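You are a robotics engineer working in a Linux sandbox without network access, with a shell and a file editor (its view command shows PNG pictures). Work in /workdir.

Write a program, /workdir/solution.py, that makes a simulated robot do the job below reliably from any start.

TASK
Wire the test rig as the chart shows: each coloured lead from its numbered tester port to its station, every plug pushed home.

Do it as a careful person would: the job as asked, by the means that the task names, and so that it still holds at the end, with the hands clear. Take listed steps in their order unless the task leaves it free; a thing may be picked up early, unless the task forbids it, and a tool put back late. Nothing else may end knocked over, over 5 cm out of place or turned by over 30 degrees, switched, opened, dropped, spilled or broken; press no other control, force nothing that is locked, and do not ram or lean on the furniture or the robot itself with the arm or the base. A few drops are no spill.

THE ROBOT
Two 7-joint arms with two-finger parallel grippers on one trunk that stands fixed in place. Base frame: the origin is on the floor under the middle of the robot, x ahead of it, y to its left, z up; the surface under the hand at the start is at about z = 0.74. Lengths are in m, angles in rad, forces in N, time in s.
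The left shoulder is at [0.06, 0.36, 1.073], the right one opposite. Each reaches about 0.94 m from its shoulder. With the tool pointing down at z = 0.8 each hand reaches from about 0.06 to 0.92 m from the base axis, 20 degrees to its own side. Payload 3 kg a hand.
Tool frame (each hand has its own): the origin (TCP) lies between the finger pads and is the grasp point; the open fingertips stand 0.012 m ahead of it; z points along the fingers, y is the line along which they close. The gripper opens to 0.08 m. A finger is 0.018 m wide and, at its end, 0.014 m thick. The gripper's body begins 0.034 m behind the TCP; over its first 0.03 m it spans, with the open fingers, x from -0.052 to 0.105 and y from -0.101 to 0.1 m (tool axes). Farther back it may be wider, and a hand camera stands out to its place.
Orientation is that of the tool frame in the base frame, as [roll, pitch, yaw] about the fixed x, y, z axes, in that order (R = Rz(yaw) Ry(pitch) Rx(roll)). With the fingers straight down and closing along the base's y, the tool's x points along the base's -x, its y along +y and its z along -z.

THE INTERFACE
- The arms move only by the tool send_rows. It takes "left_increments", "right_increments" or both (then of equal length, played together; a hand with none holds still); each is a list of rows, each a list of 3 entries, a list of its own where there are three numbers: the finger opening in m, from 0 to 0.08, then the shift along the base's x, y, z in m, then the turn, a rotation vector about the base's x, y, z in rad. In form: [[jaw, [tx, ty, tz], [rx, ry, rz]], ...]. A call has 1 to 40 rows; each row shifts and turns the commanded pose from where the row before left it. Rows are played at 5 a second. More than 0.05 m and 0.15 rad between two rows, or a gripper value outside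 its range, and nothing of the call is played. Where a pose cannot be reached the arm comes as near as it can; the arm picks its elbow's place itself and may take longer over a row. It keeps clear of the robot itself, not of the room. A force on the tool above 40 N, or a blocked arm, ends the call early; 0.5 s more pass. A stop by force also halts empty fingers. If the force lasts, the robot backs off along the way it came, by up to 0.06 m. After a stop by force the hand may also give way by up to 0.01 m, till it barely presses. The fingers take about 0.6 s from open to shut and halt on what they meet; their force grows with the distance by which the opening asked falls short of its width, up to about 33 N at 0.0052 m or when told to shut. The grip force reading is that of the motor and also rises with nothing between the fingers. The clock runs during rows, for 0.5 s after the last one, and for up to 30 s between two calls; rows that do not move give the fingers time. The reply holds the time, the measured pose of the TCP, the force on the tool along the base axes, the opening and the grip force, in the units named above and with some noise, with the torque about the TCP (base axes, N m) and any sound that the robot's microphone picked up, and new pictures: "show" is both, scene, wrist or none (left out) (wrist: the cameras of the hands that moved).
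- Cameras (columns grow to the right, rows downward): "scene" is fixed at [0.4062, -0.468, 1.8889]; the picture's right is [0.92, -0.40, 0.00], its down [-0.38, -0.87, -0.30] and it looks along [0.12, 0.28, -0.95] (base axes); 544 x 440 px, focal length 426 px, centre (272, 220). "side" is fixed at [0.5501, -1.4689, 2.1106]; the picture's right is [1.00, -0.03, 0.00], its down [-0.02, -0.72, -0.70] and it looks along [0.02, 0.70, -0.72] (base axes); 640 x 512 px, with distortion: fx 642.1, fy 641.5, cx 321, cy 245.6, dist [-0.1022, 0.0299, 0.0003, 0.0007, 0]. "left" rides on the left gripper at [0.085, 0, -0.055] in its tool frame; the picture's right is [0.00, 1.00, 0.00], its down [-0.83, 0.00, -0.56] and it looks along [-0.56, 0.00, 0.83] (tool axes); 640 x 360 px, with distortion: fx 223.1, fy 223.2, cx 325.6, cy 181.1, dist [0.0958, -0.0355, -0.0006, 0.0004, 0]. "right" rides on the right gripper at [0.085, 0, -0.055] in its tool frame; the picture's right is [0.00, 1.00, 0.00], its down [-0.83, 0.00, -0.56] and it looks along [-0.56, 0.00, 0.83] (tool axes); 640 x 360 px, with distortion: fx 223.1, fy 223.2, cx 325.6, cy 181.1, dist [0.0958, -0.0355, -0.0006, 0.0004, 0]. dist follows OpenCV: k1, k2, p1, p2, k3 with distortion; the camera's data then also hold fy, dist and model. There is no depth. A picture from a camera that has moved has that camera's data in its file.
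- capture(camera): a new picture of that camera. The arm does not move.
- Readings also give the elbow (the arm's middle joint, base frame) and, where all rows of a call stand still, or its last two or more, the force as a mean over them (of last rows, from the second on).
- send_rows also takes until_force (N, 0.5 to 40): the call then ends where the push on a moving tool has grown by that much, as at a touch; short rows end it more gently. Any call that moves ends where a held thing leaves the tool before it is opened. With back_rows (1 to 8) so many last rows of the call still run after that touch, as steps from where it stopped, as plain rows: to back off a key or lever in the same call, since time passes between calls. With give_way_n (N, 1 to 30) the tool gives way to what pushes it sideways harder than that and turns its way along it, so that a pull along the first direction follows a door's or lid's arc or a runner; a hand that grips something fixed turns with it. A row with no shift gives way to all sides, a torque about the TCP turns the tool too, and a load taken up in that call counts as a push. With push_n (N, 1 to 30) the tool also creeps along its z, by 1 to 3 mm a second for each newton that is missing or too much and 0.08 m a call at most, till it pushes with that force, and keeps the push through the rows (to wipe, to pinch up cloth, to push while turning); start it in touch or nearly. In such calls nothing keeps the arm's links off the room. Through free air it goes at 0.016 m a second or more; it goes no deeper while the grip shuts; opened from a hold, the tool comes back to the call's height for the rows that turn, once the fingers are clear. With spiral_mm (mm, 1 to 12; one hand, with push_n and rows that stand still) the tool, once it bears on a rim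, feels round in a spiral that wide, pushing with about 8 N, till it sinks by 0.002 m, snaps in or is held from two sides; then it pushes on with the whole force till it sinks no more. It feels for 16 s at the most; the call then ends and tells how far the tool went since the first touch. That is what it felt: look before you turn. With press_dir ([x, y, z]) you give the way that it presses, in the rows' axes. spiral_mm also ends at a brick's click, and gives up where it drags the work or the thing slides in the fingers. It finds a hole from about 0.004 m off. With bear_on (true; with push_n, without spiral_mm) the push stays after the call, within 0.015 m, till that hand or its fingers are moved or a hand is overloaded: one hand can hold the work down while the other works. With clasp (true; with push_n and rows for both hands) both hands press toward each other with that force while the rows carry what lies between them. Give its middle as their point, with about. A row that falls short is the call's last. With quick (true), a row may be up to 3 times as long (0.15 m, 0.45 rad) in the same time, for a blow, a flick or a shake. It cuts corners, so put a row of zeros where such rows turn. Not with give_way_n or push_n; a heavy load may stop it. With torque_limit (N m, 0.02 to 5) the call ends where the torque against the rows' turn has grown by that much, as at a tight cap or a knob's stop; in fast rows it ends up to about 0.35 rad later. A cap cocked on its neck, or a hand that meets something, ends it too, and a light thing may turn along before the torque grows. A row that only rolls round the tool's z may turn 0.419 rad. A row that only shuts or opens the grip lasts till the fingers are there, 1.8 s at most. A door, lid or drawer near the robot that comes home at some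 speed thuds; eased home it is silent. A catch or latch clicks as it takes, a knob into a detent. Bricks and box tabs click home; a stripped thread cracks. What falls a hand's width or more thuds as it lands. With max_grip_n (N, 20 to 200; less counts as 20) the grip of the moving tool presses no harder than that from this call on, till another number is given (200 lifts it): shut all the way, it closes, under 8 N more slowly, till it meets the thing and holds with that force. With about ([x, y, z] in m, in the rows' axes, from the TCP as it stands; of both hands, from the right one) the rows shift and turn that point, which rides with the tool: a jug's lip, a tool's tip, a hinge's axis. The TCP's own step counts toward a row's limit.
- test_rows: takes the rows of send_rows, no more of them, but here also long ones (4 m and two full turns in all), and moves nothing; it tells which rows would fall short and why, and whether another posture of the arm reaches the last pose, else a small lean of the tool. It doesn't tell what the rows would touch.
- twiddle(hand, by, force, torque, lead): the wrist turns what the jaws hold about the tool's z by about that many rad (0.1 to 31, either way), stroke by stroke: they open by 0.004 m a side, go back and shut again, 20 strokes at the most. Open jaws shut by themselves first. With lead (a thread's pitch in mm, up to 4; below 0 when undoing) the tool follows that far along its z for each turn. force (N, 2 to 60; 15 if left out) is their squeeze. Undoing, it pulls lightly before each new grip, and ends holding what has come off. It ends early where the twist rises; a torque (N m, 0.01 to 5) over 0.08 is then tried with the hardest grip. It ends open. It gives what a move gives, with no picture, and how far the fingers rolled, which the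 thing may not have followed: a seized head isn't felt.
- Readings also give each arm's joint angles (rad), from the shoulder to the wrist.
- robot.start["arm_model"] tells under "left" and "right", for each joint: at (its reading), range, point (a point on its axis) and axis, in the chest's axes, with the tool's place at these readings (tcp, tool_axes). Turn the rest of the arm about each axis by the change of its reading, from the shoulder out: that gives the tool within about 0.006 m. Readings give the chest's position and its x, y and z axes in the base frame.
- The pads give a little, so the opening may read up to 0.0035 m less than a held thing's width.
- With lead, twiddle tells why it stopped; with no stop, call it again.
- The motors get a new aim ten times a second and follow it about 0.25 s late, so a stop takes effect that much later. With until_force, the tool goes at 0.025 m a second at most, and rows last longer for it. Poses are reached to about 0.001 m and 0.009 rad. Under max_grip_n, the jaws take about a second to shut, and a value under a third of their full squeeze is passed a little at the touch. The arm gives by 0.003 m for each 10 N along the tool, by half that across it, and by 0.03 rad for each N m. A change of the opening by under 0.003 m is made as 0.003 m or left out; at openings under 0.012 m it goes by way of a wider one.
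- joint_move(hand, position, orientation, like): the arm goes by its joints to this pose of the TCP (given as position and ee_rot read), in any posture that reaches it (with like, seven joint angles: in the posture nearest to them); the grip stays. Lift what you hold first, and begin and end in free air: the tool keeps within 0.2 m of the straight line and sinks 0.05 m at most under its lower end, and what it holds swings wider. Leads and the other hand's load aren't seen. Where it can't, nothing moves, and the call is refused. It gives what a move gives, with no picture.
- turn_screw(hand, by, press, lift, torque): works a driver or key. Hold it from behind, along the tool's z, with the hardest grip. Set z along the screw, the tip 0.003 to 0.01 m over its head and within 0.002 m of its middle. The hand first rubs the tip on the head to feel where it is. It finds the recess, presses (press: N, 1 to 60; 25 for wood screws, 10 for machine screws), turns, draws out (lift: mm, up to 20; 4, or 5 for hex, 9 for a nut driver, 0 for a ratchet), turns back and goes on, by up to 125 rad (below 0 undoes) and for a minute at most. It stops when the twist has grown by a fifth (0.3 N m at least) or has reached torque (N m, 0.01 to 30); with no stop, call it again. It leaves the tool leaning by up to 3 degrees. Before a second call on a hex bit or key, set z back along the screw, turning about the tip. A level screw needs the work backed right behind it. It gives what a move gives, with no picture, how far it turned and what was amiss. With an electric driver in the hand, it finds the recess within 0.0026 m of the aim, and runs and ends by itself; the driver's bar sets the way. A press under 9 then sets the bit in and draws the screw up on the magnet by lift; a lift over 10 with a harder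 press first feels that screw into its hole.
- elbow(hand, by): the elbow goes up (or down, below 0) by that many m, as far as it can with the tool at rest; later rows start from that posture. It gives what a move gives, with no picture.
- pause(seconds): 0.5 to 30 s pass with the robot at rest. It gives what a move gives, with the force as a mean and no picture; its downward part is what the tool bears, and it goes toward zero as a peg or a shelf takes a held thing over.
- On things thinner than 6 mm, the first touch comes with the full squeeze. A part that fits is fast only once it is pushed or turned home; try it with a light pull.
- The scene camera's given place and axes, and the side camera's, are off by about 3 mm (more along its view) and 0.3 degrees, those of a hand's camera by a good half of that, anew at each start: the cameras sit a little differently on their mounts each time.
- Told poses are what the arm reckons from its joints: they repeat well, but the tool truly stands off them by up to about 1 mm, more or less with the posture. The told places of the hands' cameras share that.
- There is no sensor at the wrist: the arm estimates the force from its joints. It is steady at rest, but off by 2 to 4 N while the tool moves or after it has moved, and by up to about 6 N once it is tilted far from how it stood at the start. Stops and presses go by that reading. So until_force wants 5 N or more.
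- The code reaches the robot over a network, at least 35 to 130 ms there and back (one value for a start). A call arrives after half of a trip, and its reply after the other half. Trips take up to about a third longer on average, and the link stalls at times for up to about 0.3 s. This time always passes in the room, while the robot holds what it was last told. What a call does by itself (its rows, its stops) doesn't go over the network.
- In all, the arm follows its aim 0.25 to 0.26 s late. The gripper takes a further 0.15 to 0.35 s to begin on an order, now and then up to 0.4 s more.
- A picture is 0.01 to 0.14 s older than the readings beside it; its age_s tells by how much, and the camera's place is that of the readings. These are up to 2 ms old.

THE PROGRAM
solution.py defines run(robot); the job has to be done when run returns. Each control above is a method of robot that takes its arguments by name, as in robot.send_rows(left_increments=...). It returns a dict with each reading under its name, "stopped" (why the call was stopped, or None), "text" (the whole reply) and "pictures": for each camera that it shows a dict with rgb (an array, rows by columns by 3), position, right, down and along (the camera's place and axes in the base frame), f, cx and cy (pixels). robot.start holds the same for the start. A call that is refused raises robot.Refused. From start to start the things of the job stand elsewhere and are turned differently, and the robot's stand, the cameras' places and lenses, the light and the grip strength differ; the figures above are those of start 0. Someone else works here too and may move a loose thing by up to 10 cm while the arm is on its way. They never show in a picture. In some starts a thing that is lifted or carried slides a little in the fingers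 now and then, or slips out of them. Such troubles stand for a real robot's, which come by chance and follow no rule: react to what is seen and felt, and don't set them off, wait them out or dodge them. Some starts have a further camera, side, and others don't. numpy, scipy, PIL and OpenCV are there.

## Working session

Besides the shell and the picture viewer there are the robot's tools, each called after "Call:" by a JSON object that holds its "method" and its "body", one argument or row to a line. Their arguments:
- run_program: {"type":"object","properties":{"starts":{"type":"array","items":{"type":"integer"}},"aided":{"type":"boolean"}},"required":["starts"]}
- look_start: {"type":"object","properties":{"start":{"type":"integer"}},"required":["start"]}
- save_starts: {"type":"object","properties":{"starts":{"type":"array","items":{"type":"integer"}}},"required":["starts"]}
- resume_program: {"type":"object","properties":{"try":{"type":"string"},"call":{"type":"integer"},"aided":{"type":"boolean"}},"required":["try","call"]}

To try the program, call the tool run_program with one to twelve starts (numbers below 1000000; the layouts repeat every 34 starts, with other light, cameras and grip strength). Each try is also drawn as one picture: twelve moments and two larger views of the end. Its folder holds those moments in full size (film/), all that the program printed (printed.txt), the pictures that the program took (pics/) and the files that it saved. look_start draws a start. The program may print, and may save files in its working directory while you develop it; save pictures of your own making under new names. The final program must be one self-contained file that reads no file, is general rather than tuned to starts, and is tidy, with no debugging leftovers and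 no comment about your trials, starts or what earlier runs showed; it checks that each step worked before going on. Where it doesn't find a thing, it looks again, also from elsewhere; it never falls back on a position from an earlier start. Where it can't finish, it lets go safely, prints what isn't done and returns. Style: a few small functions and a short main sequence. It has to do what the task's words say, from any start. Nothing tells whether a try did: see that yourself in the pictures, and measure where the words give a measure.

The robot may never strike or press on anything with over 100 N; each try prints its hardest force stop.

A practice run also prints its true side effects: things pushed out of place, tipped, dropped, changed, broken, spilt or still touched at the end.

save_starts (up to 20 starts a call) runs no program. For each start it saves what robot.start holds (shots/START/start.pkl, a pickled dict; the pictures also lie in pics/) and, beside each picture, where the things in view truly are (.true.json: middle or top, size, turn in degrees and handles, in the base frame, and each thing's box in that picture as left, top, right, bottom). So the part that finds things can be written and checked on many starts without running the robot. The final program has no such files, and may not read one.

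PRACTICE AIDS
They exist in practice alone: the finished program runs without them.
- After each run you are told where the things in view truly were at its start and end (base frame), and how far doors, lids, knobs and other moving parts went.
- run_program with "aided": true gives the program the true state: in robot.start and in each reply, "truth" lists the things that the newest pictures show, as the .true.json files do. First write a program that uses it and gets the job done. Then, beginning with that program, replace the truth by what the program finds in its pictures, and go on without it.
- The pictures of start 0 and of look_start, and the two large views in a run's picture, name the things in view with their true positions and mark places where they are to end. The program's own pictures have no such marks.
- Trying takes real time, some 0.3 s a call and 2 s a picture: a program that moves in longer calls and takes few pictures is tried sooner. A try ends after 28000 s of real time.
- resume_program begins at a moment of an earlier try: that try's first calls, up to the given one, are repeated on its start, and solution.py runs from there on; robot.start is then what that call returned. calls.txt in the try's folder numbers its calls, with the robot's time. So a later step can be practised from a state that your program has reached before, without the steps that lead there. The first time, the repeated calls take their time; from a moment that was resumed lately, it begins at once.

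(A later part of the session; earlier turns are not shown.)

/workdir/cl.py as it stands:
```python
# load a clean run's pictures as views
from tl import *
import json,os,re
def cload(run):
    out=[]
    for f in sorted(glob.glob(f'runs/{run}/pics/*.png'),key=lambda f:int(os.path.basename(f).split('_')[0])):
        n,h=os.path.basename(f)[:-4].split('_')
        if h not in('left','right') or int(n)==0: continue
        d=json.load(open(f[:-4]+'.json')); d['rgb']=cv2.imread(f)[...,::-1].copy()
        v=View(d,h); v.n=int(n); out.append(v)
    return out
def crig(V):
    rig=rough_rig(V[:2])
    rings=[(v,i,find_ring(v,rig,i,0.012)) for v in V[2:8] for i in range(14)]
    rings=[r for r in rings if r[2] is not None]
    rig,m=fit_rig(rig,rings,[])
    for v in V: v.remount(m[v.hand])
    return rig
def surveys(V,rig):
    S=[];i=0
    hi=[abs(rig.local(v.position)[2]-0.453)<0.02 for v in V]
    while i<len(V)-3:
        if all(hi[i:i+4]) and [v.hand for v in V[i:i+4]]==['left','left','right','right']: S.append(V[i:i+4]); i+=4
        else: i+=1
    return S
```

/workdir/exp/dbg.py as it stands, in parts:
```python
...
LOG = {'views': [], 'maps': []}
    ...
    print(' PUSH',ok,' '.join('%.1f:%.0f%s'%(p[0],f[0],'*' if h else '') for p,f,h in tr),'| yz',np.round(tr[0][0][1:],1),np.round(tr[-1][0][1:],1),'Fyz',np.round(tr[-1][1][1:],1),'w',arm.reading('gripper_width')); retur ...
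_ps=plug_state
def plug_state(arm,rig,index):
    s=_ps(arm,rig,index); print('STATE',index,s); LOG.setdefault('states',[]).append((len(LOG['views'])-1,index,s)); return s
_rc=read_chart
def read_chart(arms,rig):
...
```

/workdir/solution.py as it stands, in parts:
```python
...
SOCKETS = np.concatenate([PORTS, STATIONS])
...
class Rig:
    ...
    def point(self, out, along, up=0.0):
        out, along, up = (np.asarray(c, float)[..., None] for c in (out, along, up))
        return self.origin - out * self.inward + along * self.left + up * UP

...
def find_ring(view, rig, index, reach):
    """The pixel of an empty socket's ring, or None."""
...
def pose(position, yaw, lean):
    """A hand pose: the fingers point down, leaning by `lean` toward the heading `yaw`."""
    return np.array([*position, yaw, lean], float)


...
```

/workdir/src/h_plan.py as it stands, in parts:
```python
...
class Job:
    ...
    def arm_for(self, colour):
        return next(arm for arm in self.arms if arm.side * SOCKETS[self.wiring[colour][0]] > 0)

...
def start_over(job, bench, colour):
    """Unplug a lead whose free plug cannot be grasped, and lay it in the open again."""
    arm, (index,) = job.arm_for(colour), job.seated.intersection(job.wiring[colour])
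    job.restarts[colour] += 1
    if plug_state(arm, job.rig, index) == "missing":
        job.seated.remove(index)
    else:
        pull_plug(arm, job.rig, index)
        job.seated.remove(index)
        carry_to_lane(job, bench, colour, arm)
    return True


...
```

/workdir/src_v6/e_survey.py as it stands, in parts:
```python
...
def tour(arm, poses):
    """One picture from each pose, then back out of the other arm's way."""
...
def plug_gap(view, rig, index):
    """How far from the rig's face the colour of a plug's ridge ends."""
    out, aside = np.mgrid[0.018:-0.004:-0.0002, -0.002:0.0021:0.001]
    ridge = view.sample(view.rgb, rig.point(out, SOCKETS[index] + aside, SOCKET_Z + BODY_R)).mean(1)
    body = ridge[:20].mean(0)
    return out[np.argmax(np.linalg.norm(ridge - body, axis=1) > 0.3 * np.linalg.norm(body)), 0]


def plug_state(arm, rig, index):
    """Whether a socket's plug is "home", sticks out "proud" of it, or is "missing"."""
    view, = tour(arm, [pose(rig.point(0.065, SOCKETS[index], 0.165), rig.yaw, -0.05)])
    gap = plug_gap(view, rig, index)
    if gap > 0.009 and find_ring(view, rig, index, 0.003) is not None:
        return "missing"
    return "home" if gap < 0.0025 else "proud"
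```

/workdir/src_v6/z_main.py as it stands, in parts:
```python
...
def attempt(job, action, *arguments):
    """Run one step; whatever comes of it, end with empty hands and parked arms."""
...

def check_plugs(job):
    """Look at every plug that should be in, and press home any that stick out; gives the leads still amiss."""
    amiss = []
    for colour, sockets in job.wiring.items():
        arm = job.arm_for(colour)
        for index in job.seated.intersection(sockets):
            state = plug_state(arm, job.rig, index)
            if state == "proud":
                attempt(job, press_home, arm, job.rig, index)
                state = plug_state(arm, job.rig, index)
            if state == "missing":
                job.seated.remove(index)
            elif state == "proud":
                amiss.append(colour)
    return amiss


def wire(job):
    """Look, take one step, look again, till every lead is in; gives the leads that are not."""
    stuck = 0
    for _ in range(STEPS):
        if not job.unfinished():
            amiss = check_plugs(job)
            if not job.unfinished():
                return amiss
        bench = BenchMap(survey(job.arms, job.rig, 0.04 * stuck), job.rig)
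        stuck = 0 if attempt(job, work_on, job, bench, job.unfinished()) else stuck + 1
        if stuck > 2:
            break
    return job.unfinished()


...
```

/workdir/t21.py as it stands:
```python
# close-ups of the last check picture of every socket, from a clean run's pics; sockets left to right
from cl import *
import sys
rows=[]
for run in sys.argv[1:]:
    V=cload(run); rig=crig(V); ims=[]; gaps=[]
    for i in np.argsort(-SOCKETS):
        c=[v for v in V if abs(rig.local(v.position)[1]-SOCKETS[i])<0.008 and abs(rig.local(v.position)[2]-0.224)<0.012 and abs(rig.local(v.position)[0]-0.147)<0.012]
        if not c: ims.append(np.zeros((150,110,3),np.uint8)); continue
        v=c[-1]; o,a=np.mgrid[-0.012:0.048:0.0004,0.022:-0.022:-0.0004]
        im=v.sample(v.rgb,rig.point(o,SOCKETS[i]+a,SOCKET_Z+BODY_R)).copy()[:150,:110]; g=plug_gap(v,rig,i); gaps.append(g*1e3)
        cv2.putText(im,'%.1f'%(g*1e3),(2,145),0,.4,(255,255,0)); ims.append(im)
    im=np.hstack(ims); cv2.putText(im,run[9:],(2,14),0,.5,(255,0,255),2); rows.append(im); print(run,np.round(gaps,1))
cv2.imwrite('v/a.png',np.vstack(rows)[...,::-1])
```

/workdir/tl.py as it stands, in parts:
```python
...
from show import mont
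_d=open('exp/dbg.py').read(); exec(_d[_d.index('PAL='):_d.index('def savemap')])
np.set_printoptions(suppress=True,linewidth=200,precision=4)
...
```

```bash
cd /workdir; python - <<'E'
p='src/e_survey.py'; s=open(p).read()
i=s.index('def plug_state(')
s=s[:i]+'''def inspect_socket(arm, rig, index):
    """How far a socket's plug seems to stick out, seen from close by; infinite if the socket is empty."""
    view, = tour(arm, [pose(rig.point(0.065, SOCKETS[index], 0.165), rig.yaw, -0.05)])
    gap = plug_gap(view, rig, index)
    return np.inf if gap > 0.009 and find_ring(view, rig, index, 0.003) is not None else gap
'''
open(p,'w').write(s)
p='src/h_plan.py'; s=open(p).read()
old='''    if plug_state(arm, job.rig, index) == "missing":'''
assert old in s; s=s.replace(old,'''    if inspect_socket(arm, job.rig, index) == np.inf:'''); open(p,'w').write(s)
p='src/z_main.py'; s=open(p).read()
i=s.index('def check_plugs('); j=s.index('def wire(')
s=s[:i]+'''def check_plugs(job, arm):
    """Look at every plug that this arm put in, and press home any that stick out; gives the leads still amiss."""
    colours = {index: colour for colour in job.wiring if job.arm_for(colour) is arm for index in job.wiring[colour]}
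    gaps = {index: inspect_socket(arm, job.rig, index) for index in colours}
    limit = min(np.median(list(gaps.values())), 0.003) + 0.002  # a camera's blur and mount add alike to all its gaps
    for index in colours:
        if limit < gaps[index] < np.inf:
            attempt(job, press_home, arm, job.rig, index)
            gaps[index] = inspect_socket(arm, job.rig, index)
        if gaps[index] == np.inf:
            job.seated.remove(index)
    return {colours[index] for index in colours if gaps[index] > limit}


'''+s[j:]
old='''            amiss = check_plugs(job)
'''
assert old in s; s=s.replace(old,'''            amiss = [colour for arm in job.arms for colour in check_plugs(job, arm)]
''')
open(p,'w').write(s)
p='exp/dbg.py'; s=open(p).read()
i=s.index('_ps=plug_state'); j=s.index('_rc=read_chart')
s=s[:i]+'''_ps=inspect_socket
def inspect_socket(arm,rig,index):
    g=_ps(arm,rig,index); s='home' if g<0.003 else 'proud'; print('STATE',index,s,round(g*1e3,1)); LOG.setdefault('states',[]).append((len(LOG['views'])-1,index,s)); return g
'''+s[j:]
open(p,'w').write(s)
E
./build.sh; awk 'length>120' solution.py | wc -l; tail -n 3 src/e_survey.py; sed -n '/^def tour/,/^def survey/p' src/e_survey.py; tail -70 solution.py
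```

```text
1198 solution.py
0
    view, = tour(arm, [pose(rig.point(0.065, SOCKETS[index], 0.165), rig.yaw, -0.05)])
    gap = plug_gap(view, rig, index)
    return np.inf if gap > 0.009 and find_ring(view, rig, index, 0.003) is not None else gap
def tour(arm, poses):
    """One picture from each pose, then back out of the other arm's way."""
    views = []
    for at in poses:
        arm.move(at)
        views.append(arm.look())
    arm.park()
    return views


def find_rig(arms):
    """Finds the socket row, and with its rings calibrates both hand cameras."""
    far = []
    for arm in arms:
        arm.park()
    for reach in (0.5, 0.58, 0.42):
        far += [view for arm in arms for view in tour(arm, [pose([reach, 0.2 * arm.side - 0.07, 0.96], 0, 0.4)])]
        rig = rough_rig(far)
        stands = ((0.17, 0.26, 0.15, 0.4), (0.17, 0.06, 0.15, 0.4), (0.32, 0.2, 0.12, 0.2))
        near = {arm: tour(arm, [pose(rig.point(out, along * arm.side, up), rig.yaw, lean)
                                for out, along, up, lean in stands]) for arm in arms}
        rings = [(view, index, find_ring(view, rig, index, 0.012))
                 for views in near.values() for view in views for index in range(len(SOCKETS))]
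        rings = [ring for ring in rings if ring[2] is not None]
        if len({index for _, index, _ in rings}) >= 12:
            rig, mounts = fit_rig(rig, rings, [tip for views in near.values() for tip in find_fingertips(views)])
            for arm in arms:
                arm.mount = mounts[arm.name]
            return rig
    raise Trouble("the test rig was not found")


def chart_point(rig, row, along):
    """A point on the chart that leans behind the tester; its rows count from port 1."""
    return rig.point(-0.2608 + 0.01153 * row, along, 0.3556 - 0.03175 * row)


def chart_colours(view, rig):
    """The colour of each chart row's line, taken against the paper beside it."""
    rows, along = np.mgrid[:len(PORTS), -0.06:-0.025:0.002]
    line, paper = (np.median(view.sample(view.rgb, chart_point(rig, rows + shift, along)), 1) for shift in (0, 0.35))
    hue, saturation, _ = cv2.cvtColor((line / paper).astype(np.float32)[None], cv2.COLOR_RGB2HSV)[0].T
    return [COLOURS[np.argmin(miss)] if s > 0.25 else "white" for miss, s in zip(hue_misses(hue), saturation)]


def chart_word(view, rig, row):
    """The station's name in a chart row, cut to its ink and scaled to the width it has on a label."""
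    rows, along = np.mgrid[-0.42:0.42:0.02, -0.0715:-0.196:-0.02 * 0.0338]
    patch = view.sample(view.grey, chart_point(rig, row + rows, along))
    first, last = np.flatnonzero(patch.min(0) < (patch.min() + patch.max()) / 2)[[0, -1]]
    scale = 0.0535 / CELL / (last - first + 1)
    word = cv2.resize(patch[:, first:last + 1], None, fx=scale, fy=scale)
    margin = max(len(word) - 44, 0) // 2
    return word[margin:len(word) - margin]


def station_label(views, rig, along):
    """The label over a station's socket, cut from the nearest picture."""
    up, across = np.mgrid[0.011:-0.011:-CELL, 0.029:-0.029:-CELL]
    points = rig.point(0, along + across, 0.066 + up)
    view = min(views, key=lambda v: np.linalg.norm(v.position - points.mean((0, 1))))
    return view.sample(view.grey, points)


def read_chart(arms, rig):
    """For each lead colour, its (station, port) among the sockets, as the chart and the station labels give them."""
    for arm, shift in ((arms[1], 0.0), (arms[0], 0.02), (arms[1], -0.03)):
        chart, = tour(arm, [pose(rig.point(0.03, -0.04 + shift, 0.44), rig.yaw, 0.6)])
        close = [view for a, along in zip(arms, (0.26, -0.295))
                 for view in tour(a, [pose(rig.point(0.11, along + shift, 0.15), rig.yaw, 0.4)])]
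        labels = [station_label(close, rig, along) for along in STATIONS]
        words = [chart_word(chart, rig, row) for row in range(len(PORTS))]
        likeness = np.array([[cv2.matchTemplate(label, word, cv2.TM_CCOEFF_NORMED).max() for label in labels]
                             for word in words])
        ports, stations = optimize.linear_sum_assignment(-likeness)
        colours = chart_colours(chart, rig)
        if sorted(colours) == sorted(COLOURS) and likeness[ports, stations].min() > 0.6:
            return {colour: (len(PORTS) + station, port) for colour, port, station in zip(colours, ports, stations)}
    raise Trouble("the chart could not be read")


def survey(arms, rig, shift):
                            for zone in (FRONT, LANDING))
    rakes = len(job.tried[None])
    if in_front and not job.seated and rakes < RAKES:
        if lay_out(job, bench, in_front, 0.9 if rakes < 6 else np.inf) or rake_out(job, bench, in_front):
            return True
    willing = [colour for colour in colours if job.restarts[colour] < 2]
    return (plug_in(job, bench, in_front, 0.03) or lay_out(job, bench, in_front)
            or plug_in(job, bench, willing, 0.03) or lay_out(job, bench, in_landing, 0.9)
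            or plug_in(job, bench, colours) or lay_out(job, bench, colours))


# ---- Main sequence

STEPS = 80


def attempt(job, action, *arguments):
    """Run one step; whatever comes of it, end with empty hands and parked arms."""
    try:
        done = action(*arguments)
    except (Trouble, job.arms[0].robot.Refused) as trouble:
        print(f"Trying anew: {trouble}")
        done = True
    for arm in job.arms:
        if arm.picked_at is not None:
            put_back(arm)
        if np.linalg.norm(arm.pose - arm.home) > 0.05:
            withdraw(arm)
    return done


def check_plugs(job, arm):
    """Look at every plug that this arm put in, and press home any that stick out; gives the leads still amiss."""
    colours = {index: colour for colour in job.wiring if job.arm_for(colour) is arm for index in job.wiring[colour]}
    gaps = {index: inspect_socket(arm, job.rig, index) for index in colours}
    limit = min(np.median(list(gaps.values())), 0.003) + 0.002  # a camera's blur and mount add alike to all its gaps
    for index in colours:
        if limit < gaps[index] < np.inf:
            attempt(job, press_home, arm, job.rig, index)
            gaps[index] = inspect_socket(arm, job.rig, index)
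        if gaps[index] == np.inf:
            job.seated.remove(index)
    return {colours[index] for index in colours if gaps[index] > limit}


def wire(job):
    """Look, take one step, look again, till every lead is in; gives the leads that are not."""
    stuck = 0
    for _ in range(STEPS):
        if not job.unfinished():
            amiss = [colour for arm in job.arms for colour in check_plugs(job, arm)]
            if not job.unfinished():
                return amiss
        bench = BenchMap(survey(job.arms, job.rig, 0.04 * stuck), job.rig)
        stuck = 0 if attempt(job, work_on, job, bench, job.unfinished()) else stuck + 1
        if stuck > 2:
            break
    return job.unfinished()


def run(robot):
    arms = [Arm(robot, "left"), Arm(robot, "right")]
    try:
        rig = find_rig(arms)
        wiring = read_chart(arms, rig)
    except Trouble as trouble:
        print(f"Not done, no lead is wired: {trouble}")
        return
    amiss = wire(Job(arms, rig, wiring))
    print(f"Not done: the leads {', '.join(amiss)}" if amiss else "All leads are wired as the chart shows.")
```

```bash
cd /workdir; cp solution.py solution_run034.py
```

```text
(no output)
```

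Call:
{"method": "run_program", "body": {
  "starts": [212,213,214,215,216,217,218,219,220,221,222,223]
}}

```text
start 212: the program ran to its end; ended at 1769 s after 1046 calls; force stops 0; side effects: none; picture: runs/034_start212/film.png
truly, at the start (base frame, m): red lead middle [0.487, -0.289, 0.744]; red plug middle [0.456, -0.1, 0.747], turned 10.0 degrees; red plug middle [0.52, -0.477, 0.747], turned -170.0 degrees; white lead middle [0.491, -0.295, 0.743]; white plug middle [0.52, -0.105, 0.747], turned 144.0 degrees; white plug middle [0.459, -0.484, 0.747], turned 149.0 degrees; blue lead middle [0.652, 0.256, 0.743]; blue plug middle [0.644, 0.447, 0.747], turned 9.0 degrees; blue plug middle [0.659, 0.064, 0.747], turned 170.0 degrees; green lead middle [0.643, -0.248, 0.743]; green plug middle [0.687, -0.062, 0.747], turned -10.0 degrees; green plug middle [0.598, -0.434, 0.747], turned 162.0 degrees; orange lead middle [0.64, -0.279, 0.744]; orange plug middle [0.587, -0.095, 0.747], turned 18.0 degrees; orange plug middle [0.69, -0.464, 0.747], turned -166.0 degrees; yellow lead middle [0.485, 0.183, 0.743]
truly, at the end (base frame, m): red lead middle [0.615, 0.094, 0.756]; red plug middle [0.71, 0.17, 0.78], turned -19.0 degrees; red plug middle [0.71, 0.03, 0.78], turned 160.0 degrees; white lead middle [0.631, 0.117, 0.762]; white plug middle [0.71, 0.24, 0.78], turned 87.0 degrees; white plug middle [0.71, -0.01, 0.78], turned -91.0 degrees; blue lead middle [0.616, 0.031, 0.757]; blue plug middle [0.71, -0.05, 0.78], turned 90.0 degrees; blue plug middle [0.71, 0.1, 0.78], turned 53.0 degrees; green lead middle [0.638, -0.223, 0.759]; green plug middle [0.71, -0.35, 0.78], turned 107.0 degrees; green plug middle [0.71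, -0.09, 0.78], turned 89.0 degrees; orange lead middle [0.615, -0.212, 0.756]; orange plug middle [0.71, -0.13, 0.78], turned -90.0 degrees; orange plug middle [0.71, -0.28, 0.779], turned -120.0 degrees; yellow lead middle [0.633, -0.297, 0.758]
All leads are wired as the chart shows.

start 213: the program ran to its end; ended at 1788 s after 1012 calls; force stops 0; side effects: none; picture: runs/034_start213/film.png
truly, at the start (base frame, m): red lead middle [0.555, -0.288, 0.743]; red plug middle [0.564, -0.097, 0.747], turned 3.0 degrees; red plug middle [0.545, -0.48, 0.747], turned 171.0 degrees; white lead middle [0.531, -0.193, 0.743]; white plug middle [0.529, -0.001, 0.747], turned 4.0 degrees; white plug middle [0.53, -0.384, 0.747], turned 172.0 degrees; blue lead middle [0.56, 0.167, 0.743]; blue plug middle [0.546, 0.359, 0.747], turned 11.0 degrees; blue plug middle [0.573, -0.024, 0.747], turned 172.0 degrees; green lead middle [0.621, -0.251, 0.743]; green plug middle [0.64, -0.061, 0.747], turned -2.0 degrees; green plug middle [0.599, -0.442, 0.747], turned 165.0 degrees; orange lead middle [0.683, -0.217, 0.743]; orange plug middle [0.676, -0.025, 0.747], turned 5.0 degrees; orange plug middle [0.689, -0.409, 0.747], turned 175.0 degrees; yellow lead middle [0.45, 0.133, 0.743]
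truly, at the end (base frame, m): red lead middle [0.664, 0.198, 0.758]; red plug middle [0.76, 0.27, 0.78], turned -141.0 degrees; red plug middle [0.76, 0.13, 0.78], turned -81.0 degrees; white lead middle [0.683, 0.215, 0.759]; white plug middle [0.76, 0.34, 0.78], turned -95.0 degrees; white plug middle [0.76, 0.09, 0.78], turned 87.0 degrees; blue lead middle [0.666, 0.129, 0.758]; blue plug middle [0.76, 0.05, 0.78], turned 83.0 degrees; blue plug middle [0.76, 0.2, 0.78], turned -84.0 degrees; green lead middle [0.687, -0.121, 0.763]; green plug middle [0.76, -0.25, 0.78], turned -81.0 degrees; green plug middle [0.76, 0.01, 0.78], turned 90.0 degrees; orange lead middle [0.665, -0.099, 0.756]; orange plug middle [0.76, -0.03, 0.78], turned -91.0 degrees; orange plug middle [0.76, -0.18, 0.78], turned -90.0 degrees; yellow lead middle [0.682, -0.196, 0.758]
All leads are wired as the chart shows.

start 214: the program ran to its end; ended at 1647 s after 937 calls; force stops 0; side effects: none; picture: runs/034_start214/film.png
truly, at the start (base frame, m): red lead middle [0.468, -0.161, 0.743]; red plug middle [0.44, 0.029, 0.747], turned 14.0 degrees; red plug middle [0.526, -0.345, 0.747], turned -168.0 degrees; white lead middle [0.513, -0.234, 0.743]; white plug middle [0.468, -0.047, 0.747], turned 17.0 degrees; white plug middle [0.557, -0.42, 0.747], turned -172.0 degrees; blue lead middle [0.508, 0.137, 0.743]; blue plug middle [0.484, 0.328, 0.747], turned 14.0 degrees; blue plug middle [0.53, -0.053, 0.747], turned 175.0 degrees; green lead middle [0.583, -0.312, 0.743]; green plug middle [0.587, -0.121, 0.747], turned 2.0 degrees; green plug middle [0.578, -0.504, 0.747], turned 173.0 degrees; orange lead middle [0.633, -0.231, 0.743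]; orange plug middle [0.58, -0.046, 0.747], turned 19.0 degrees; orange plug middle [0.684, -0.416, 0.747], turned -170.0 degrees; yellow lead middle [0.406, 0.088, 0.743]
truly, at the end (base frame, m): red lead middle [0.618, 0.147, 0.755]; red plug middle [0.71, 0.22, 0.78], turned 93.0 degrees; red plug middle [0.71, 0.08, 0.78], turned -86.0 degrees; white lead middle [0.631, 0.165, 0.762]; white plug middle [0.71, 0.29, 0.78], turned 92.0 degrees; white plug middle [0.71, 0.04, 0.78], turned -90.0 degrees; blue lead middle [0.615, 0.077, 0.76]; blue plug middle [0.71, 0.0, 0.78], turned 147.0 degrees; blue plug middle [0.71, 0.15, 0.78], turned -81.0 degrees; green lead middle [0.636, -0.172, 0.764]; green plug middle [0.71, -0.3, 0.78], turned 94.0 degrees; green plug middle [0.71, -0.04, 0.78], turned 90.0 degrees; orange lead middle [0.615, -0.159, 0.758]; orange plug middle [0.71, -0.23, 0.78], turned 91.0 degrees; orange plug middle [0.71, -0.08, 0.78], turned 87.0 degrees; yellow lead middle [0.634, -0.248, 0.758]
All leads are wired as the chart shows.

start 215: the program ran to its end; ended at 1869 s after 1083 calls; force stops 0; side effects: none; picture: runs/034_start215/film.png
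truly, at the start (base frame, m): red lead middle [0.411, -0.268, 0.743]; red plug middle [0.434, -0.078, 0.747], turned -4.0 degrees; red plug middle [0.386, -0.458, 0.747], turned 168.0 degrees; white lead middle [0.619, -0.471, 0.743]; white plug middle [0.567, -0.288, 0.747], turned -69.0 degrees; white plug middle [0.665, -0.656, 0.747], turned -148.0 degrees; blue lead middle [0.576, 0.108, 0.743]; blue plug middle [0.583, 0.3, 0.747], turned 5.0 degrees; blue plug middle [0.568, -0.084, 0.747], turned 166.0 degrees; green lead middle [0.646, -0.404, 0.744]; green plug middle [0.681, -0.217, 0.747], turned -26.0 degrees; green plug middle [0.598, -0.588, 0.747], turned -116.0 degrees; orange lead middle [0.578, -0.374, 0.743]; orange plug middle [0.623, -0.187, 0.747], turned 156.0 degrees; orange plug middle [0.532, -0.56, 0.747], turned 30.0 degrees; yellow lead middle [0.435, 0.005, 0.743]
truly, at the end (base frame, m): red lead middle [0.614, 0.051, 0.757]; red plug middle [0.71, 0.12, 0.78], turned 94.0 degrees; red plug middle [0.71, -0.02, 0.78], turned -84.0 degrees; white lead middle [0.633, 0.067, 0.76]; white plug middle [0.709, 0.19, 0.781], turned 138.0 degrees; white plug middle [0.71, -0.06, 0.78], turned -90.0 degrees; blue lead middle [0.616, -0.021, 0.757]; blue plug middle [0.71, -0.1, 0.78], turned 93.0 degrees; blue plug middle [0.71, 0.05, 0.78], turned 8.0 degrees; green lead middle [0.639, -0.273, 0.757]; green plug middle [0.71, -0.4, 0.78], turned 93.0 degrees; green plug middle [0.71, -0.14, 0.78], turned 89.0 degrees; orange lead middle [0.614, -0.259, 0.761]; orange plug middle [0.71, -0.33, 0.78], turned 108.0 degrees; orange plug middle [0.71, -0.18, 0.78], turned 87.0 degrees; yellow lead middle [0.635, -0.347, 0.758]
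All leads are wired as the chart shows.

start 216: the program ran to its end; ended at 1807 s after 1027 calls; force stops 0; side effects: none; picture: runs/034_start216/film.png
truly, at the start (base frame, m): red lead middle [0.536, -0.32, 0.743]; red plug middle [0.563, -0.131, 0.747], turned -10.0 degrees; red plug middle [0.507, -0.509, 0.747], turned 173.0 degrees; white lead middle [0.56, -0.171, 0.743]; white plug middle [0.521, 0.017, 0.747], turned 165.0 degrees; white plug middle [0.595, -0.36, 0.747], turned 18.0 degrees; blue lead middle [0.632, 0.111, 0.743]; blue plug middle [0.646, 0.302, 0.747], turned 3.0 degrees; blue plug middle [0.618, -0.081, 0.747], turned 164.0 degrees; green lead middle [0.7, -0.355, 0.744]; green plug middle [0.673, -0.167, 0.747], turned -69.0 degrees; green plug middle [0.72, -0.545, 0.747], turned -153.0 degrees; orange lead middle [0.689, -0.27, 0.743]; orange plug middle [0.704, -0.08, 0.747], turned -18.0 degrees; orange plug middle [0.675, -0.459, 0.747], turned -173.0 degrees; yellow lead middle [0.479, 0.134, 0.743]
truly, at the end (base frame, m): red lead middle [0.664, 0.155, 0.758]; red plug middle [0.76, 0.08, 0.78], turned 91.0 degrees; red plug middle [0.76, 0.22, 0.78], turned 79.0 degrees; white lead middle [0.682, 0.165, 0.758]; white plug middle [0.76, 0.289, 0.78], turned -26.0 degrees; white plug middle [0.76, 0.039, 0.78], turned 158.0 degrees; blue lead middle [0.666, 0.079, 0.757]; blue plug middle [0.76, 0.0, 0.78], turned 90.0 degrees; blue plug middle [0.76, 0.15, 0.78], turned 71.0 degrees; green lead middle [0.689, -0.173, 0.758]; green plug middle [0.76, -0.3, 0.78], turned 67.0 degrees; green plug middle [0.76, -0.04, 0.78], turned 89.0 degrees; orange lead middle [0.664, -0.162, 0.76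]; orange plug middle [0.76, -0.23, 0.78], turned 143.0 degrees; orange plug middle [0.76, -0.08, 0.78], turned 89.0 degrees; yellow lead middle [0.686, -0.248, 0.756]
Trying anew: the arm fell short
All leads are wired as the chart shows.

start 217: the program ran to its end; ended at 2028 s after 1116 calls; force stops 0; side effects: none; picture: runs/034_start217/film.png
truly, at the start (base frame, m): red lead middle [0.489, -0.214, 0.743]; red plug middle [0.453, -0.026, 0.747], turned 16.0 degrees; red plug middle [0.524, -0.403, 0.747], turned -175.0 degrees; white lead middle [0.552, -0.323, 0.743]; white plug middle [0.499, -0.139, 0.747], turned 20.0 degrees; white plug middle [0.603, -0.508, 0.747], turned -173.0 degrees; blue lead middle [0.671, 0.179, 0.743]; blue plug middle [0.721, 0.364, 0.747], turned -8.0 degrees; blue plug middle [0.62, -0.006, 0.747], turned 153.0 degrees; green lead middle [0.754, -0.415, 0.743]; green plug middle [0.736, -0.224, 0.747], turned -177.0 degrees; green plug middle [0.77, -0.606, 0.747], turned 179.0 degrees; orange lead middle [0.721, -0.318, 0.743]; orange plug middle [0.744, -0.128, 0.747], turned -2.0 degrees; orange plug middle [0.72, -0.51, 0.747], turned 166.0 degrees; yellow lead middle [0.559, 0.077, 0.743]
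truly, at the end (base frame, m): red lead middle [0.665, 0.103, 0.757]; red plug middle [0.76, 0.03, 0.781], turned 119.0 degrees; red plug middle [0.76, 0.17, 0.78], turned -78.0 degrees; white lead middle [0.681, 0.115, 0.763]; white plug middle [0.76, 0.24, 0.78], turned -91.0 degrees; white plug middle [0.76, -0.01, 0.78], turned -90.0 degrees; blue lead middle [0.665, 0.021, 0.756]; blue plug middle [0.76, 0.1, 0.78], turned 172.0 degrees; blue plug middle [0.76, -0.05, 0.78], turned -89.0 degrees; green lead middle [0.687, -0.222, 0.76]; green plug middle [0.759, -0.09, 0.78], turned 91.0 degrees; green plug middle [0.76, -0.35, 0.78], turned 90.0 degrees; orange lead middle [0.665, -0.222, 0.766]; orange plug middle [0.76, -0.13, 0.78], turned 90.0 degrees; orange plug middle [0.76, -0.28, 0.781], turned 92.0 degrees; yellow lead middle [0.685, -0.299, 0.759]
All leads are wired as the chart shows.

start 218: the program ran to its end; ended at 2423 s after 1356 calls; force stops 0; side effects: none; picture: runs/034_start218/film.png
truly, at the start (base frame, m): red lead middle [0.505, -0.481, 0.743]; red plug middle [0.515, -0.289, 0.747], turned 5.0 degrees; red plug middle [0.495, -0.672, 0.747], turned 177.0 degrees; white lead middle [0.49, -0.401, 0.743]; white plug middle [0.496, -0.21, 0.747], turned -3.0 degrees; white plug middle [0.483, -0.593, 0.747], turned 59.0 degrees; blue lead middle [0.46, -0.022, 0.743]; blue plug middle [0.5, 0.165, 0.747], turned -5.0 degrees; blue plug middle [0.418, -0.209, 0.747], turned 156.0 degrees; green lead middle [0.639, -0.377, 0.743]; green plug middle [0.687, -0.193, 0.747], turned -55.0 degrees; green plug middle [0.591, -0.561, 0.747], turned 176.0 degrees; orange lead middle [0.646, -0.391, 0.744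]; orange plug middle [0.597, -0.205, 0.747], turned 15.0 degrees; orange plug middle [0.664, -0.58, 0.747], turned 170.0 degrees; yellow lead middle [0.64, 0.184, 0.743]
truly, at the end (base frame, m): red lead middle [0.615, -0.006, 0.756]; red plug middle [0.71, 0.07, 0.78], turned 99.0 degrees; red plug middle [0.71, -0.07, 0.78], turned -90.0 degrees; white lead middle [0.636, 0.017, 0.762]; white plug middle [0.71, 0.14, 0.78], turned 93.0 degrees; white plug middle [0.71, -0.11, 0.78], turned 91.0 degrees; blue lead middle [0.614, -0.076, 0.758]; blue plug middle [0.71, 0.0, 0.78], turned -71.0 degrees; blue plug middle [0.71, -0.15, 0.78], turned -87.0 degrees; green lead middle [0.636, -0.316, 0.77]; green plug middle [0.71, -0.45, 0.78], turned -90.0 degrees; green plug middle [0.71, -0.19, 0.78], turned -90.0 degrees; orange lead middle [0.618, -0.316, 0.758]; orange plug middle [0.71, -0.38, 0.78], turned 87.0 degrees; orange plug middle [0.71, -0.23, 0.78], turned -90.0 degrees; yellow lead middle [0.633, -0.396, 0.757]
All leads are wired as the chart shows.

start 219: the program ran to its end; ended at 1671 s after 969 calls; force stops 0; side effects: none; picture: runs/034_start219/film.png
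truly, at the start (base frame, m): red lead middle [0.484, -0.159, 0.743]; red plug middle [0.507, 0.032, 0.747], turned 15.0 degrees; red plug middle [0.45, -0.348, 0.747], turned 153.0 degrees; white lead middle [0.519, -0.245, 0.743]; white plug middle [0.581, -0.063, 0.747], turned -15.0 degrees; white plug middle [0.456, -0.426, 0.747], turned 153.0 degrees; blue lead middle [0.502, 0.113, 0.743]; blue plug middle [0.52, 0.304, 0.747], turned 1.0 degrees; blue plug middle [0.482, -0.078, 0.747], turned 162.0 degrees; green lead middle [0.674, -0.341, 0.744]; green plug middle [0.745, -0.163, 0.747], turned -27.0 degrees; green plug middle [0.612, -0.522, 0.747], turned 161.0 degrees; orange lead middle [0.705, -0.24, 0.743]; orange plug middle [0.703, -0.049, 0.747], turned -1.0 degrees; orange plug middle [0.706, -0.432, 0.747], turned 175.0 degrees; yellow lead middle [0.601, 0.23, 0.743]
truly, at the end (base frame, m): red lead middle [0.664, 0.15, 0.758]; red plug middle [0.76, 0.22, 0.78], turned -164.0 degrees; red plug middle [0.76, 0.08, 0.78], turned 73.0 degrees; white lead middle [0.682, 0.167, 0.757]; white plug middle [0.76, 0.29, 0.78], turned -87.0 degrees; white plug middle [0.76, 0.04, 0.78], turned -93.0 degrees; blue lead middle [0.664, 0.077, 0.758]; blue plug middle [0.76, 0.15, 0.78], turned 106.0 degrees; blue plug middle [0.76, 0.0, 0.78], turned -90.0 degrees; green lead middle [0.687, -0.172, 0.759]; green plug middle [0.76, -0.3, 0.78], turned 84.0 degrees; green plug middle [0.76, -0.04, 0.78], turned 90.0 degrees; orange lead middle [0.664, -0.157, 0.76]; orange plug middle [0.76, -0.23, 0.78], turned -77.0 degrees; orange plug middle [0.76, -0.08, 0.781], turned -38.0 degrees; yellow lead middle [0.683, -0.246, 0.756]
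All leads are wired as the chart shows.

start 220: the program ran to its end; ended at 1844 s after 1038 calls; force stops 0; side effects: none; picture: runs/034_start220/film.png
truly, at the start (base frame, m): red lead middle [0.59, -0.407, 0.743]; red plug middle [0.557, -0.218, 0.747], turned 20.0 degrees; red plug middle [0.622, -0.596, 0.747], turned -175.0 degrees; white lead middle [0.557, -0.317, 0.745]; white plug middle [0.575, -0.127, 0.747], turned 172.0 degrees; white plug middle [0.531, -0.508, 0.747], turned -6.0 degrees; blue lead middle [0.567, 0.136, 0.743]; blue plug middle [0.526, 0.324, 0.747], turned 19.0 degrees; blue plug middle [0.607, -0.051, 0.747], turned -180.0 degrees; green lead middle [0.72, -0.274, 0.743]; green plug middle [0.719, -0.082, 0.747], turned 4.0 degrees; green plug middle [0.72, -0.466, 0.747], turned 172.0 degrees; orange lead middle [0.689, -0.347, 0.743]; orange plug middle [0.695, -0.156, 0.747], turned 1.0 degrees; orange plug middle [0.681, -0.539, 0.747], turned 170.0 degrees; yellow lead middle [0.649, 0.204, 0.744]
truly, at the end (base frame, m): red lead middle [0.664, 0.104, 0.759]; red plug middle [0.76, 0.03, 0.78], turned 89.0 degrees; red plug middle [0.76, 0.17, 0.78], turned 101.0 degrees; white lead middle [0.682, 0.116, 0.758]; white plug middle [0.76, 0.24, 0.78], turned -89.0 degrees; white plug middle [0.76, -0.01, 0.78], turned -90.0 degrees; blue lead middle [0.665, 0.031, 0.758]; blue plug middle [0.76, -0.05, 0.781], turned 94.0 degrees; blue plug middle [0.76, 0.1, 0.78], turned -48.0 degrees; green lead middle [0.682, -0.222, 0.763]; green plug middle [0.76, -0.09, 0.78], turned -90.0 degrees; green plug middle [0.76, -0.35, 0.78], turned -180.0 degrees; orange lead middle [0.665, -0.207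, 0.755]; orange plug middle [0.76, -0.13, 0.779], turned -12.0 degrees; orange plug middle [0.76, -0.28, 0.78], turned -98.0 degrees; yellow lead middle [0.685, -0.297, 0.759]
All leads are wired as the chart shows.

start 221: the program ran to its end; ended at 1929 s after 1107 calls; force stops 0; side effects: none; picture: runs/034_start221/film.png
truly, at the start (base frame, m): red lead middle [0.463, -0.197, 0.743]; red plug middle [0.424, -0.009, 0.747], turned 17.0 degrees; red plug middle [0.5, -0.385, 0.747], turned -175.0 degrees; white lead middle [0.534, -0.313, 0.743]; white plug middle [0.547, -0.121, 0.747], turned 0.0 degrees; white plug middle [0.519, -0.504, 0.747], turned 167.0 degrees; blue lead middle [0.647, 0.284, 0.743]; blue plug middle [0.607, 0.471, 0.747], turned 15.0 degrees; blue plug middle [0.685, 0.095, 0.747], turned 171.0 degrees; green lead middle [0.59, -0.199, 0.743]; green plug middle [0.585, -0.008, 0.747], turned 5.0 degrees; green plug middle [0.593, -0.391, 0.747], turned 173.0 degrees; orange lead middle [0.658, -0.329, 0.743]; orange plug middle [0.683, -0.139, 0.747], turned -4.0 degrees; orange plug middle [0.632, -0.519, 0.747], turned 165.0 degrees; yellow lead middle [0.448, 0.098, 0.743]
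truly, at the end (base frame, m): red lead middle [0.615, 0.15, 0.756]; red plug middle [0.71, 0.22, 0.78], turned 93.0 degrees; red plug middle [0.71, 0.08, 0.78], turned -66.0 degrees; white lead middle [0.633, 0.166, 0.763]; white plug middle [0.71, 0.04, 0.78], turned 98.0 degrees; white plug middle [0.71, 0.29, 0.78], turned -105.0 degrees; blue lead middle [0.615, 0.08, 0.758]; blue plug middle [0.71, 0.0, 0.78], turned 91.0 degrees; blue plug middle [0.71, 0.15, 0.78], turned -74.0 degrees; green lead middle [0.636, -0.173, 0.763]; green plug middle [0.71, -0.3, 0.78], turned -92.0 degrees; green plug middle [0.71, -0.04, 0.78], turned 90.0 degrees; orange lead middle [0.615, -0.159, 0.756]; orange plug middle [0.71, -0.08, 0.78], turned -90.0 degrees; orange plug middle [0.71, -0.23, 0.78], turned -84.0 degrees; yellow lead middle [0.637, -0.245, 0.758]
All leads are wired as the chart shows.

start 222: the program ran to its end; ended at 1942 s after 1097 calls; force stops 0; side effects: none; picture: runs/034_start222/film.png
truly, at the start (base frame, m): red lead middle [0.419, -0.318, 0.743]; red plug middle [0.471, -0.133, 0.747], turned -10.0 degrees; red plug middle [0.366, -0.502, 0.747], turned 158.0 degrees; white lead middle [0.555, -0.381, 0.743]; white plug middle [0.566, -0.189, 0.747], turned 0.0 degrees; white plug middle [0.542, -0.572, 0.747], turned 168.0 degrees; blue lead middle [0.633, 0.071, 0.744]; blue plug middle [0.689, 0.253, 0.747], turned -22.0 degrees; blue plug middle [0.586, -0.114, 0.747], turned -14.0 degrees; green lead middle [0.636, -0.306, 0.743]; green plug middle [0.657, -0.115, 0.747], turned -2.0 degrees; green plug middle [0.614, -0.496, 0.747], turned 165.0 degrees; orange lead middle [0.657, -0.436, 0.743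]; orange plug middle [0.677, -0.246, 0.747], turned -3.0 degrees; orange plug middle [0.635, -0.627, 0.747], turned 166.0 degrees; yellow lead middle [0.651, 0.17, 0.745]
truly, at the end (base frame, m): red lead middle [0.615, 0.06, 0.758]; red plug middle [0.71, -0.02, 0.78], turned 91.0 degrees; red plug middle [0.71, 0.12, 0.78], turned -33.0 degrees; white lead middle [0.632, 0.066, 0.759]; white plug middle [0.71, 0.19, 0.78], turned -88.0 degrees; white plug middle [0.71, -0.06, 0.78], turned -89.0 degrees; blue lead middle [0.616, -0.022, 0.759]; blue plug middle [0.71, -0.1, 0.78], turned -175.0 degrees; blue plug middle [0.71, 0.05, 0.78], turned -51.0 degrees; green lead middle [0.634, -0.272, 0.763]; green plug middle [0.709, -0.14, 0.781], turned 133.0 degrees; green plug middle [0.71, -0.4, 0.78], turned -145.0 degrees; orange lead middle [0.615, -0.261, 0.758]; orange plug middle [0.71, -0.33, 0.78], turned -179.0 degrees; orange plug middle [0.71, -0.18, 0.78], turned 90.0 degrees; yellow lead middle [0.636, -0.35, 0.762]
All leads are wired as the chart shows.

start 223: the program ran to its end; ended at 1660 s after 956 calls; force stops 0; side effects: none; picture: runs/034_start223/film.png
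truly, at the start (base frame, m): red lead middle [0.517, -0.309, 0.743]; red plug middle [0.461, -0.126, 0.747], turned 26.0 degrees; red plug middle [0.573, -0.493, 0.747], turned -169.0 degrees; white lead middle [0.458, -0.145, 0.745]; white plug middle [0.487, 0.045, 0.747], turned 41.0 degrees; white plug middle [0.413, -0.332, 0.747], turned 164.0 degrees; blue lead middle [0.589, 0.162, 0.743]; blue plug middle [0.651, 0.343, 0.747], turned -120.0 degrees; blue plug middle [0.527, -0.02, 0.747], turned -24.0 degrees; green lead middle [0.527, -0.145, 0.743]; green plug middle [0.461, 0.028, 0.748], turned -126.0 degrees; green plug middle [0.534, -0.334, 0.747], turned -8.0 degrees; orange lead middle [0.68, -0.237, 0.743]; orange plug middle [0.674, -0.045, 0.747], turned 5.0 degrees; orange plug middle [0.685, -0.428, 0.747], turned 174.0 degrees; yellow lead middle [0.429, 0.169, 0.743]
truly, at the end (base frame, m): red lead middle [0.614, 0.2, 0.758]; red plug middle [0.71, 0.27, 0.78], turned 101.0 degrees; red plug middle [0.71, 0.13, 0.78], turned -69.0 degrees; white lead middle [0.633, 0.216, 0.759]; white plug middle [0.71, 0.34, 0.78], turned -92.0 degrees; white plug middle [0.71, 0.09, 0.781], turned -81.0 degrees; blue lead middle [0.615, 0.133, 0.762]; blue plug middle [0.71, 0.2, 0.78], turned 80.0 degrees; blue plug middle [0.71, 0.05, 0.78], turned 92.0 degrees; green lead middle [0.637, -0.121, 0.757]; green plug middle [0.71, 0.01, 0.78], turned 120.0 degrees; green plug middle [0.71, -0.25, 0.78], turned 79.0 degrees; orange lead middle [0.615, -0.106, 0.76]; orange plug middle [0.71, -0.18, 0.78], turned 108.0 degrees; orange plug middle [0.709, -0.03, 0.781], turned -23.0 degrees; yellow lead middle [0.633, -0.196, 0.757]
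All leads are wired as the chart shows.
```

```bash
cd /workdir; python t21.py $(cd runs; ls -d 034_*); cp v/a.png v/b.png; ls runs/034_start218/film
```

```text
034_start212 [-1.  -0.8 -0.8 -0.6 -1.4 -1.6 -2.6 -1.8 -1.6 -2.8 -1.4 -1.8 -1.8 -1.2]
034_start213 [ 0.4  0.8  1.2  1.   0.8  0.2 -0.8 -0.   0.2 -0.6  0.4  0.4  0.6  0.8]
034_start214 [1.  1.4 1.2 1.4 1.  0.6 0.6 1.  1.  0.2 1.6 1.6 1.8 1.8]
034_start215 [-2.8 -2.6 -1.8 -1.6 -2.  -2.  -2.  -1.6 -0.8 -2.6 -1.  -2.2 -1.  -0. ]
034_start216 [ 0.6  0.6  0.8  0.4 -0.  -0.6 -0.4  0.2  0.6  0.4  0.6  0.8  1.2  1. ]
034_start217 [1.  1.4 1.4 1.  0.6 0.6 1.2 1.4 2.4 1.2 2.2 2.2 2.2 2.6]
034_start218 [ 0.6  0.6  0.8  0.2  0.2 -0.8 -2.  -1.6 -1.4 -2.  -1.2 -2.  -1.4 -1. ]
034_start219 [ 0.4 -0.   0.2 -0.   0.2 -0.8 -0.6 -0.   2.   1.6 -0.2 -0.   0.8 -0.4]
034_start220 [-1.  -0.4 -0.4 -0.6 -0.8 -1.4 -0.6  0.2  0.2 -0.8  0.4  0.6  0.2  0.6]
034_start221 [ 1.2  1.2  1.2  1.   0.6  0.6 -0.   0.6  0.6 -0.   1.   1.   0.8  1. ]
034_start222 [ 1.2  1.2  1.2  1.6  1.2  1.2 -0.4  0.6  0.6 -0.2  1.2  1.4  1.4  1.8]
034_start223 [-1.  -1.4 -0.8 -1.2 -1.2 -1.2 -2.4 -1.4 -0.8 -2.2 -0.8 -2.  -0.6 -1. ]
00_0s.png
01_49s.png
02_116s.png
03_208s.png
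04_341s.png
05_541s.png
06_882s.png
07_1088s.png
08_1339s.png
09_1663s.png
10_2048s.png
11_2423s.png
```

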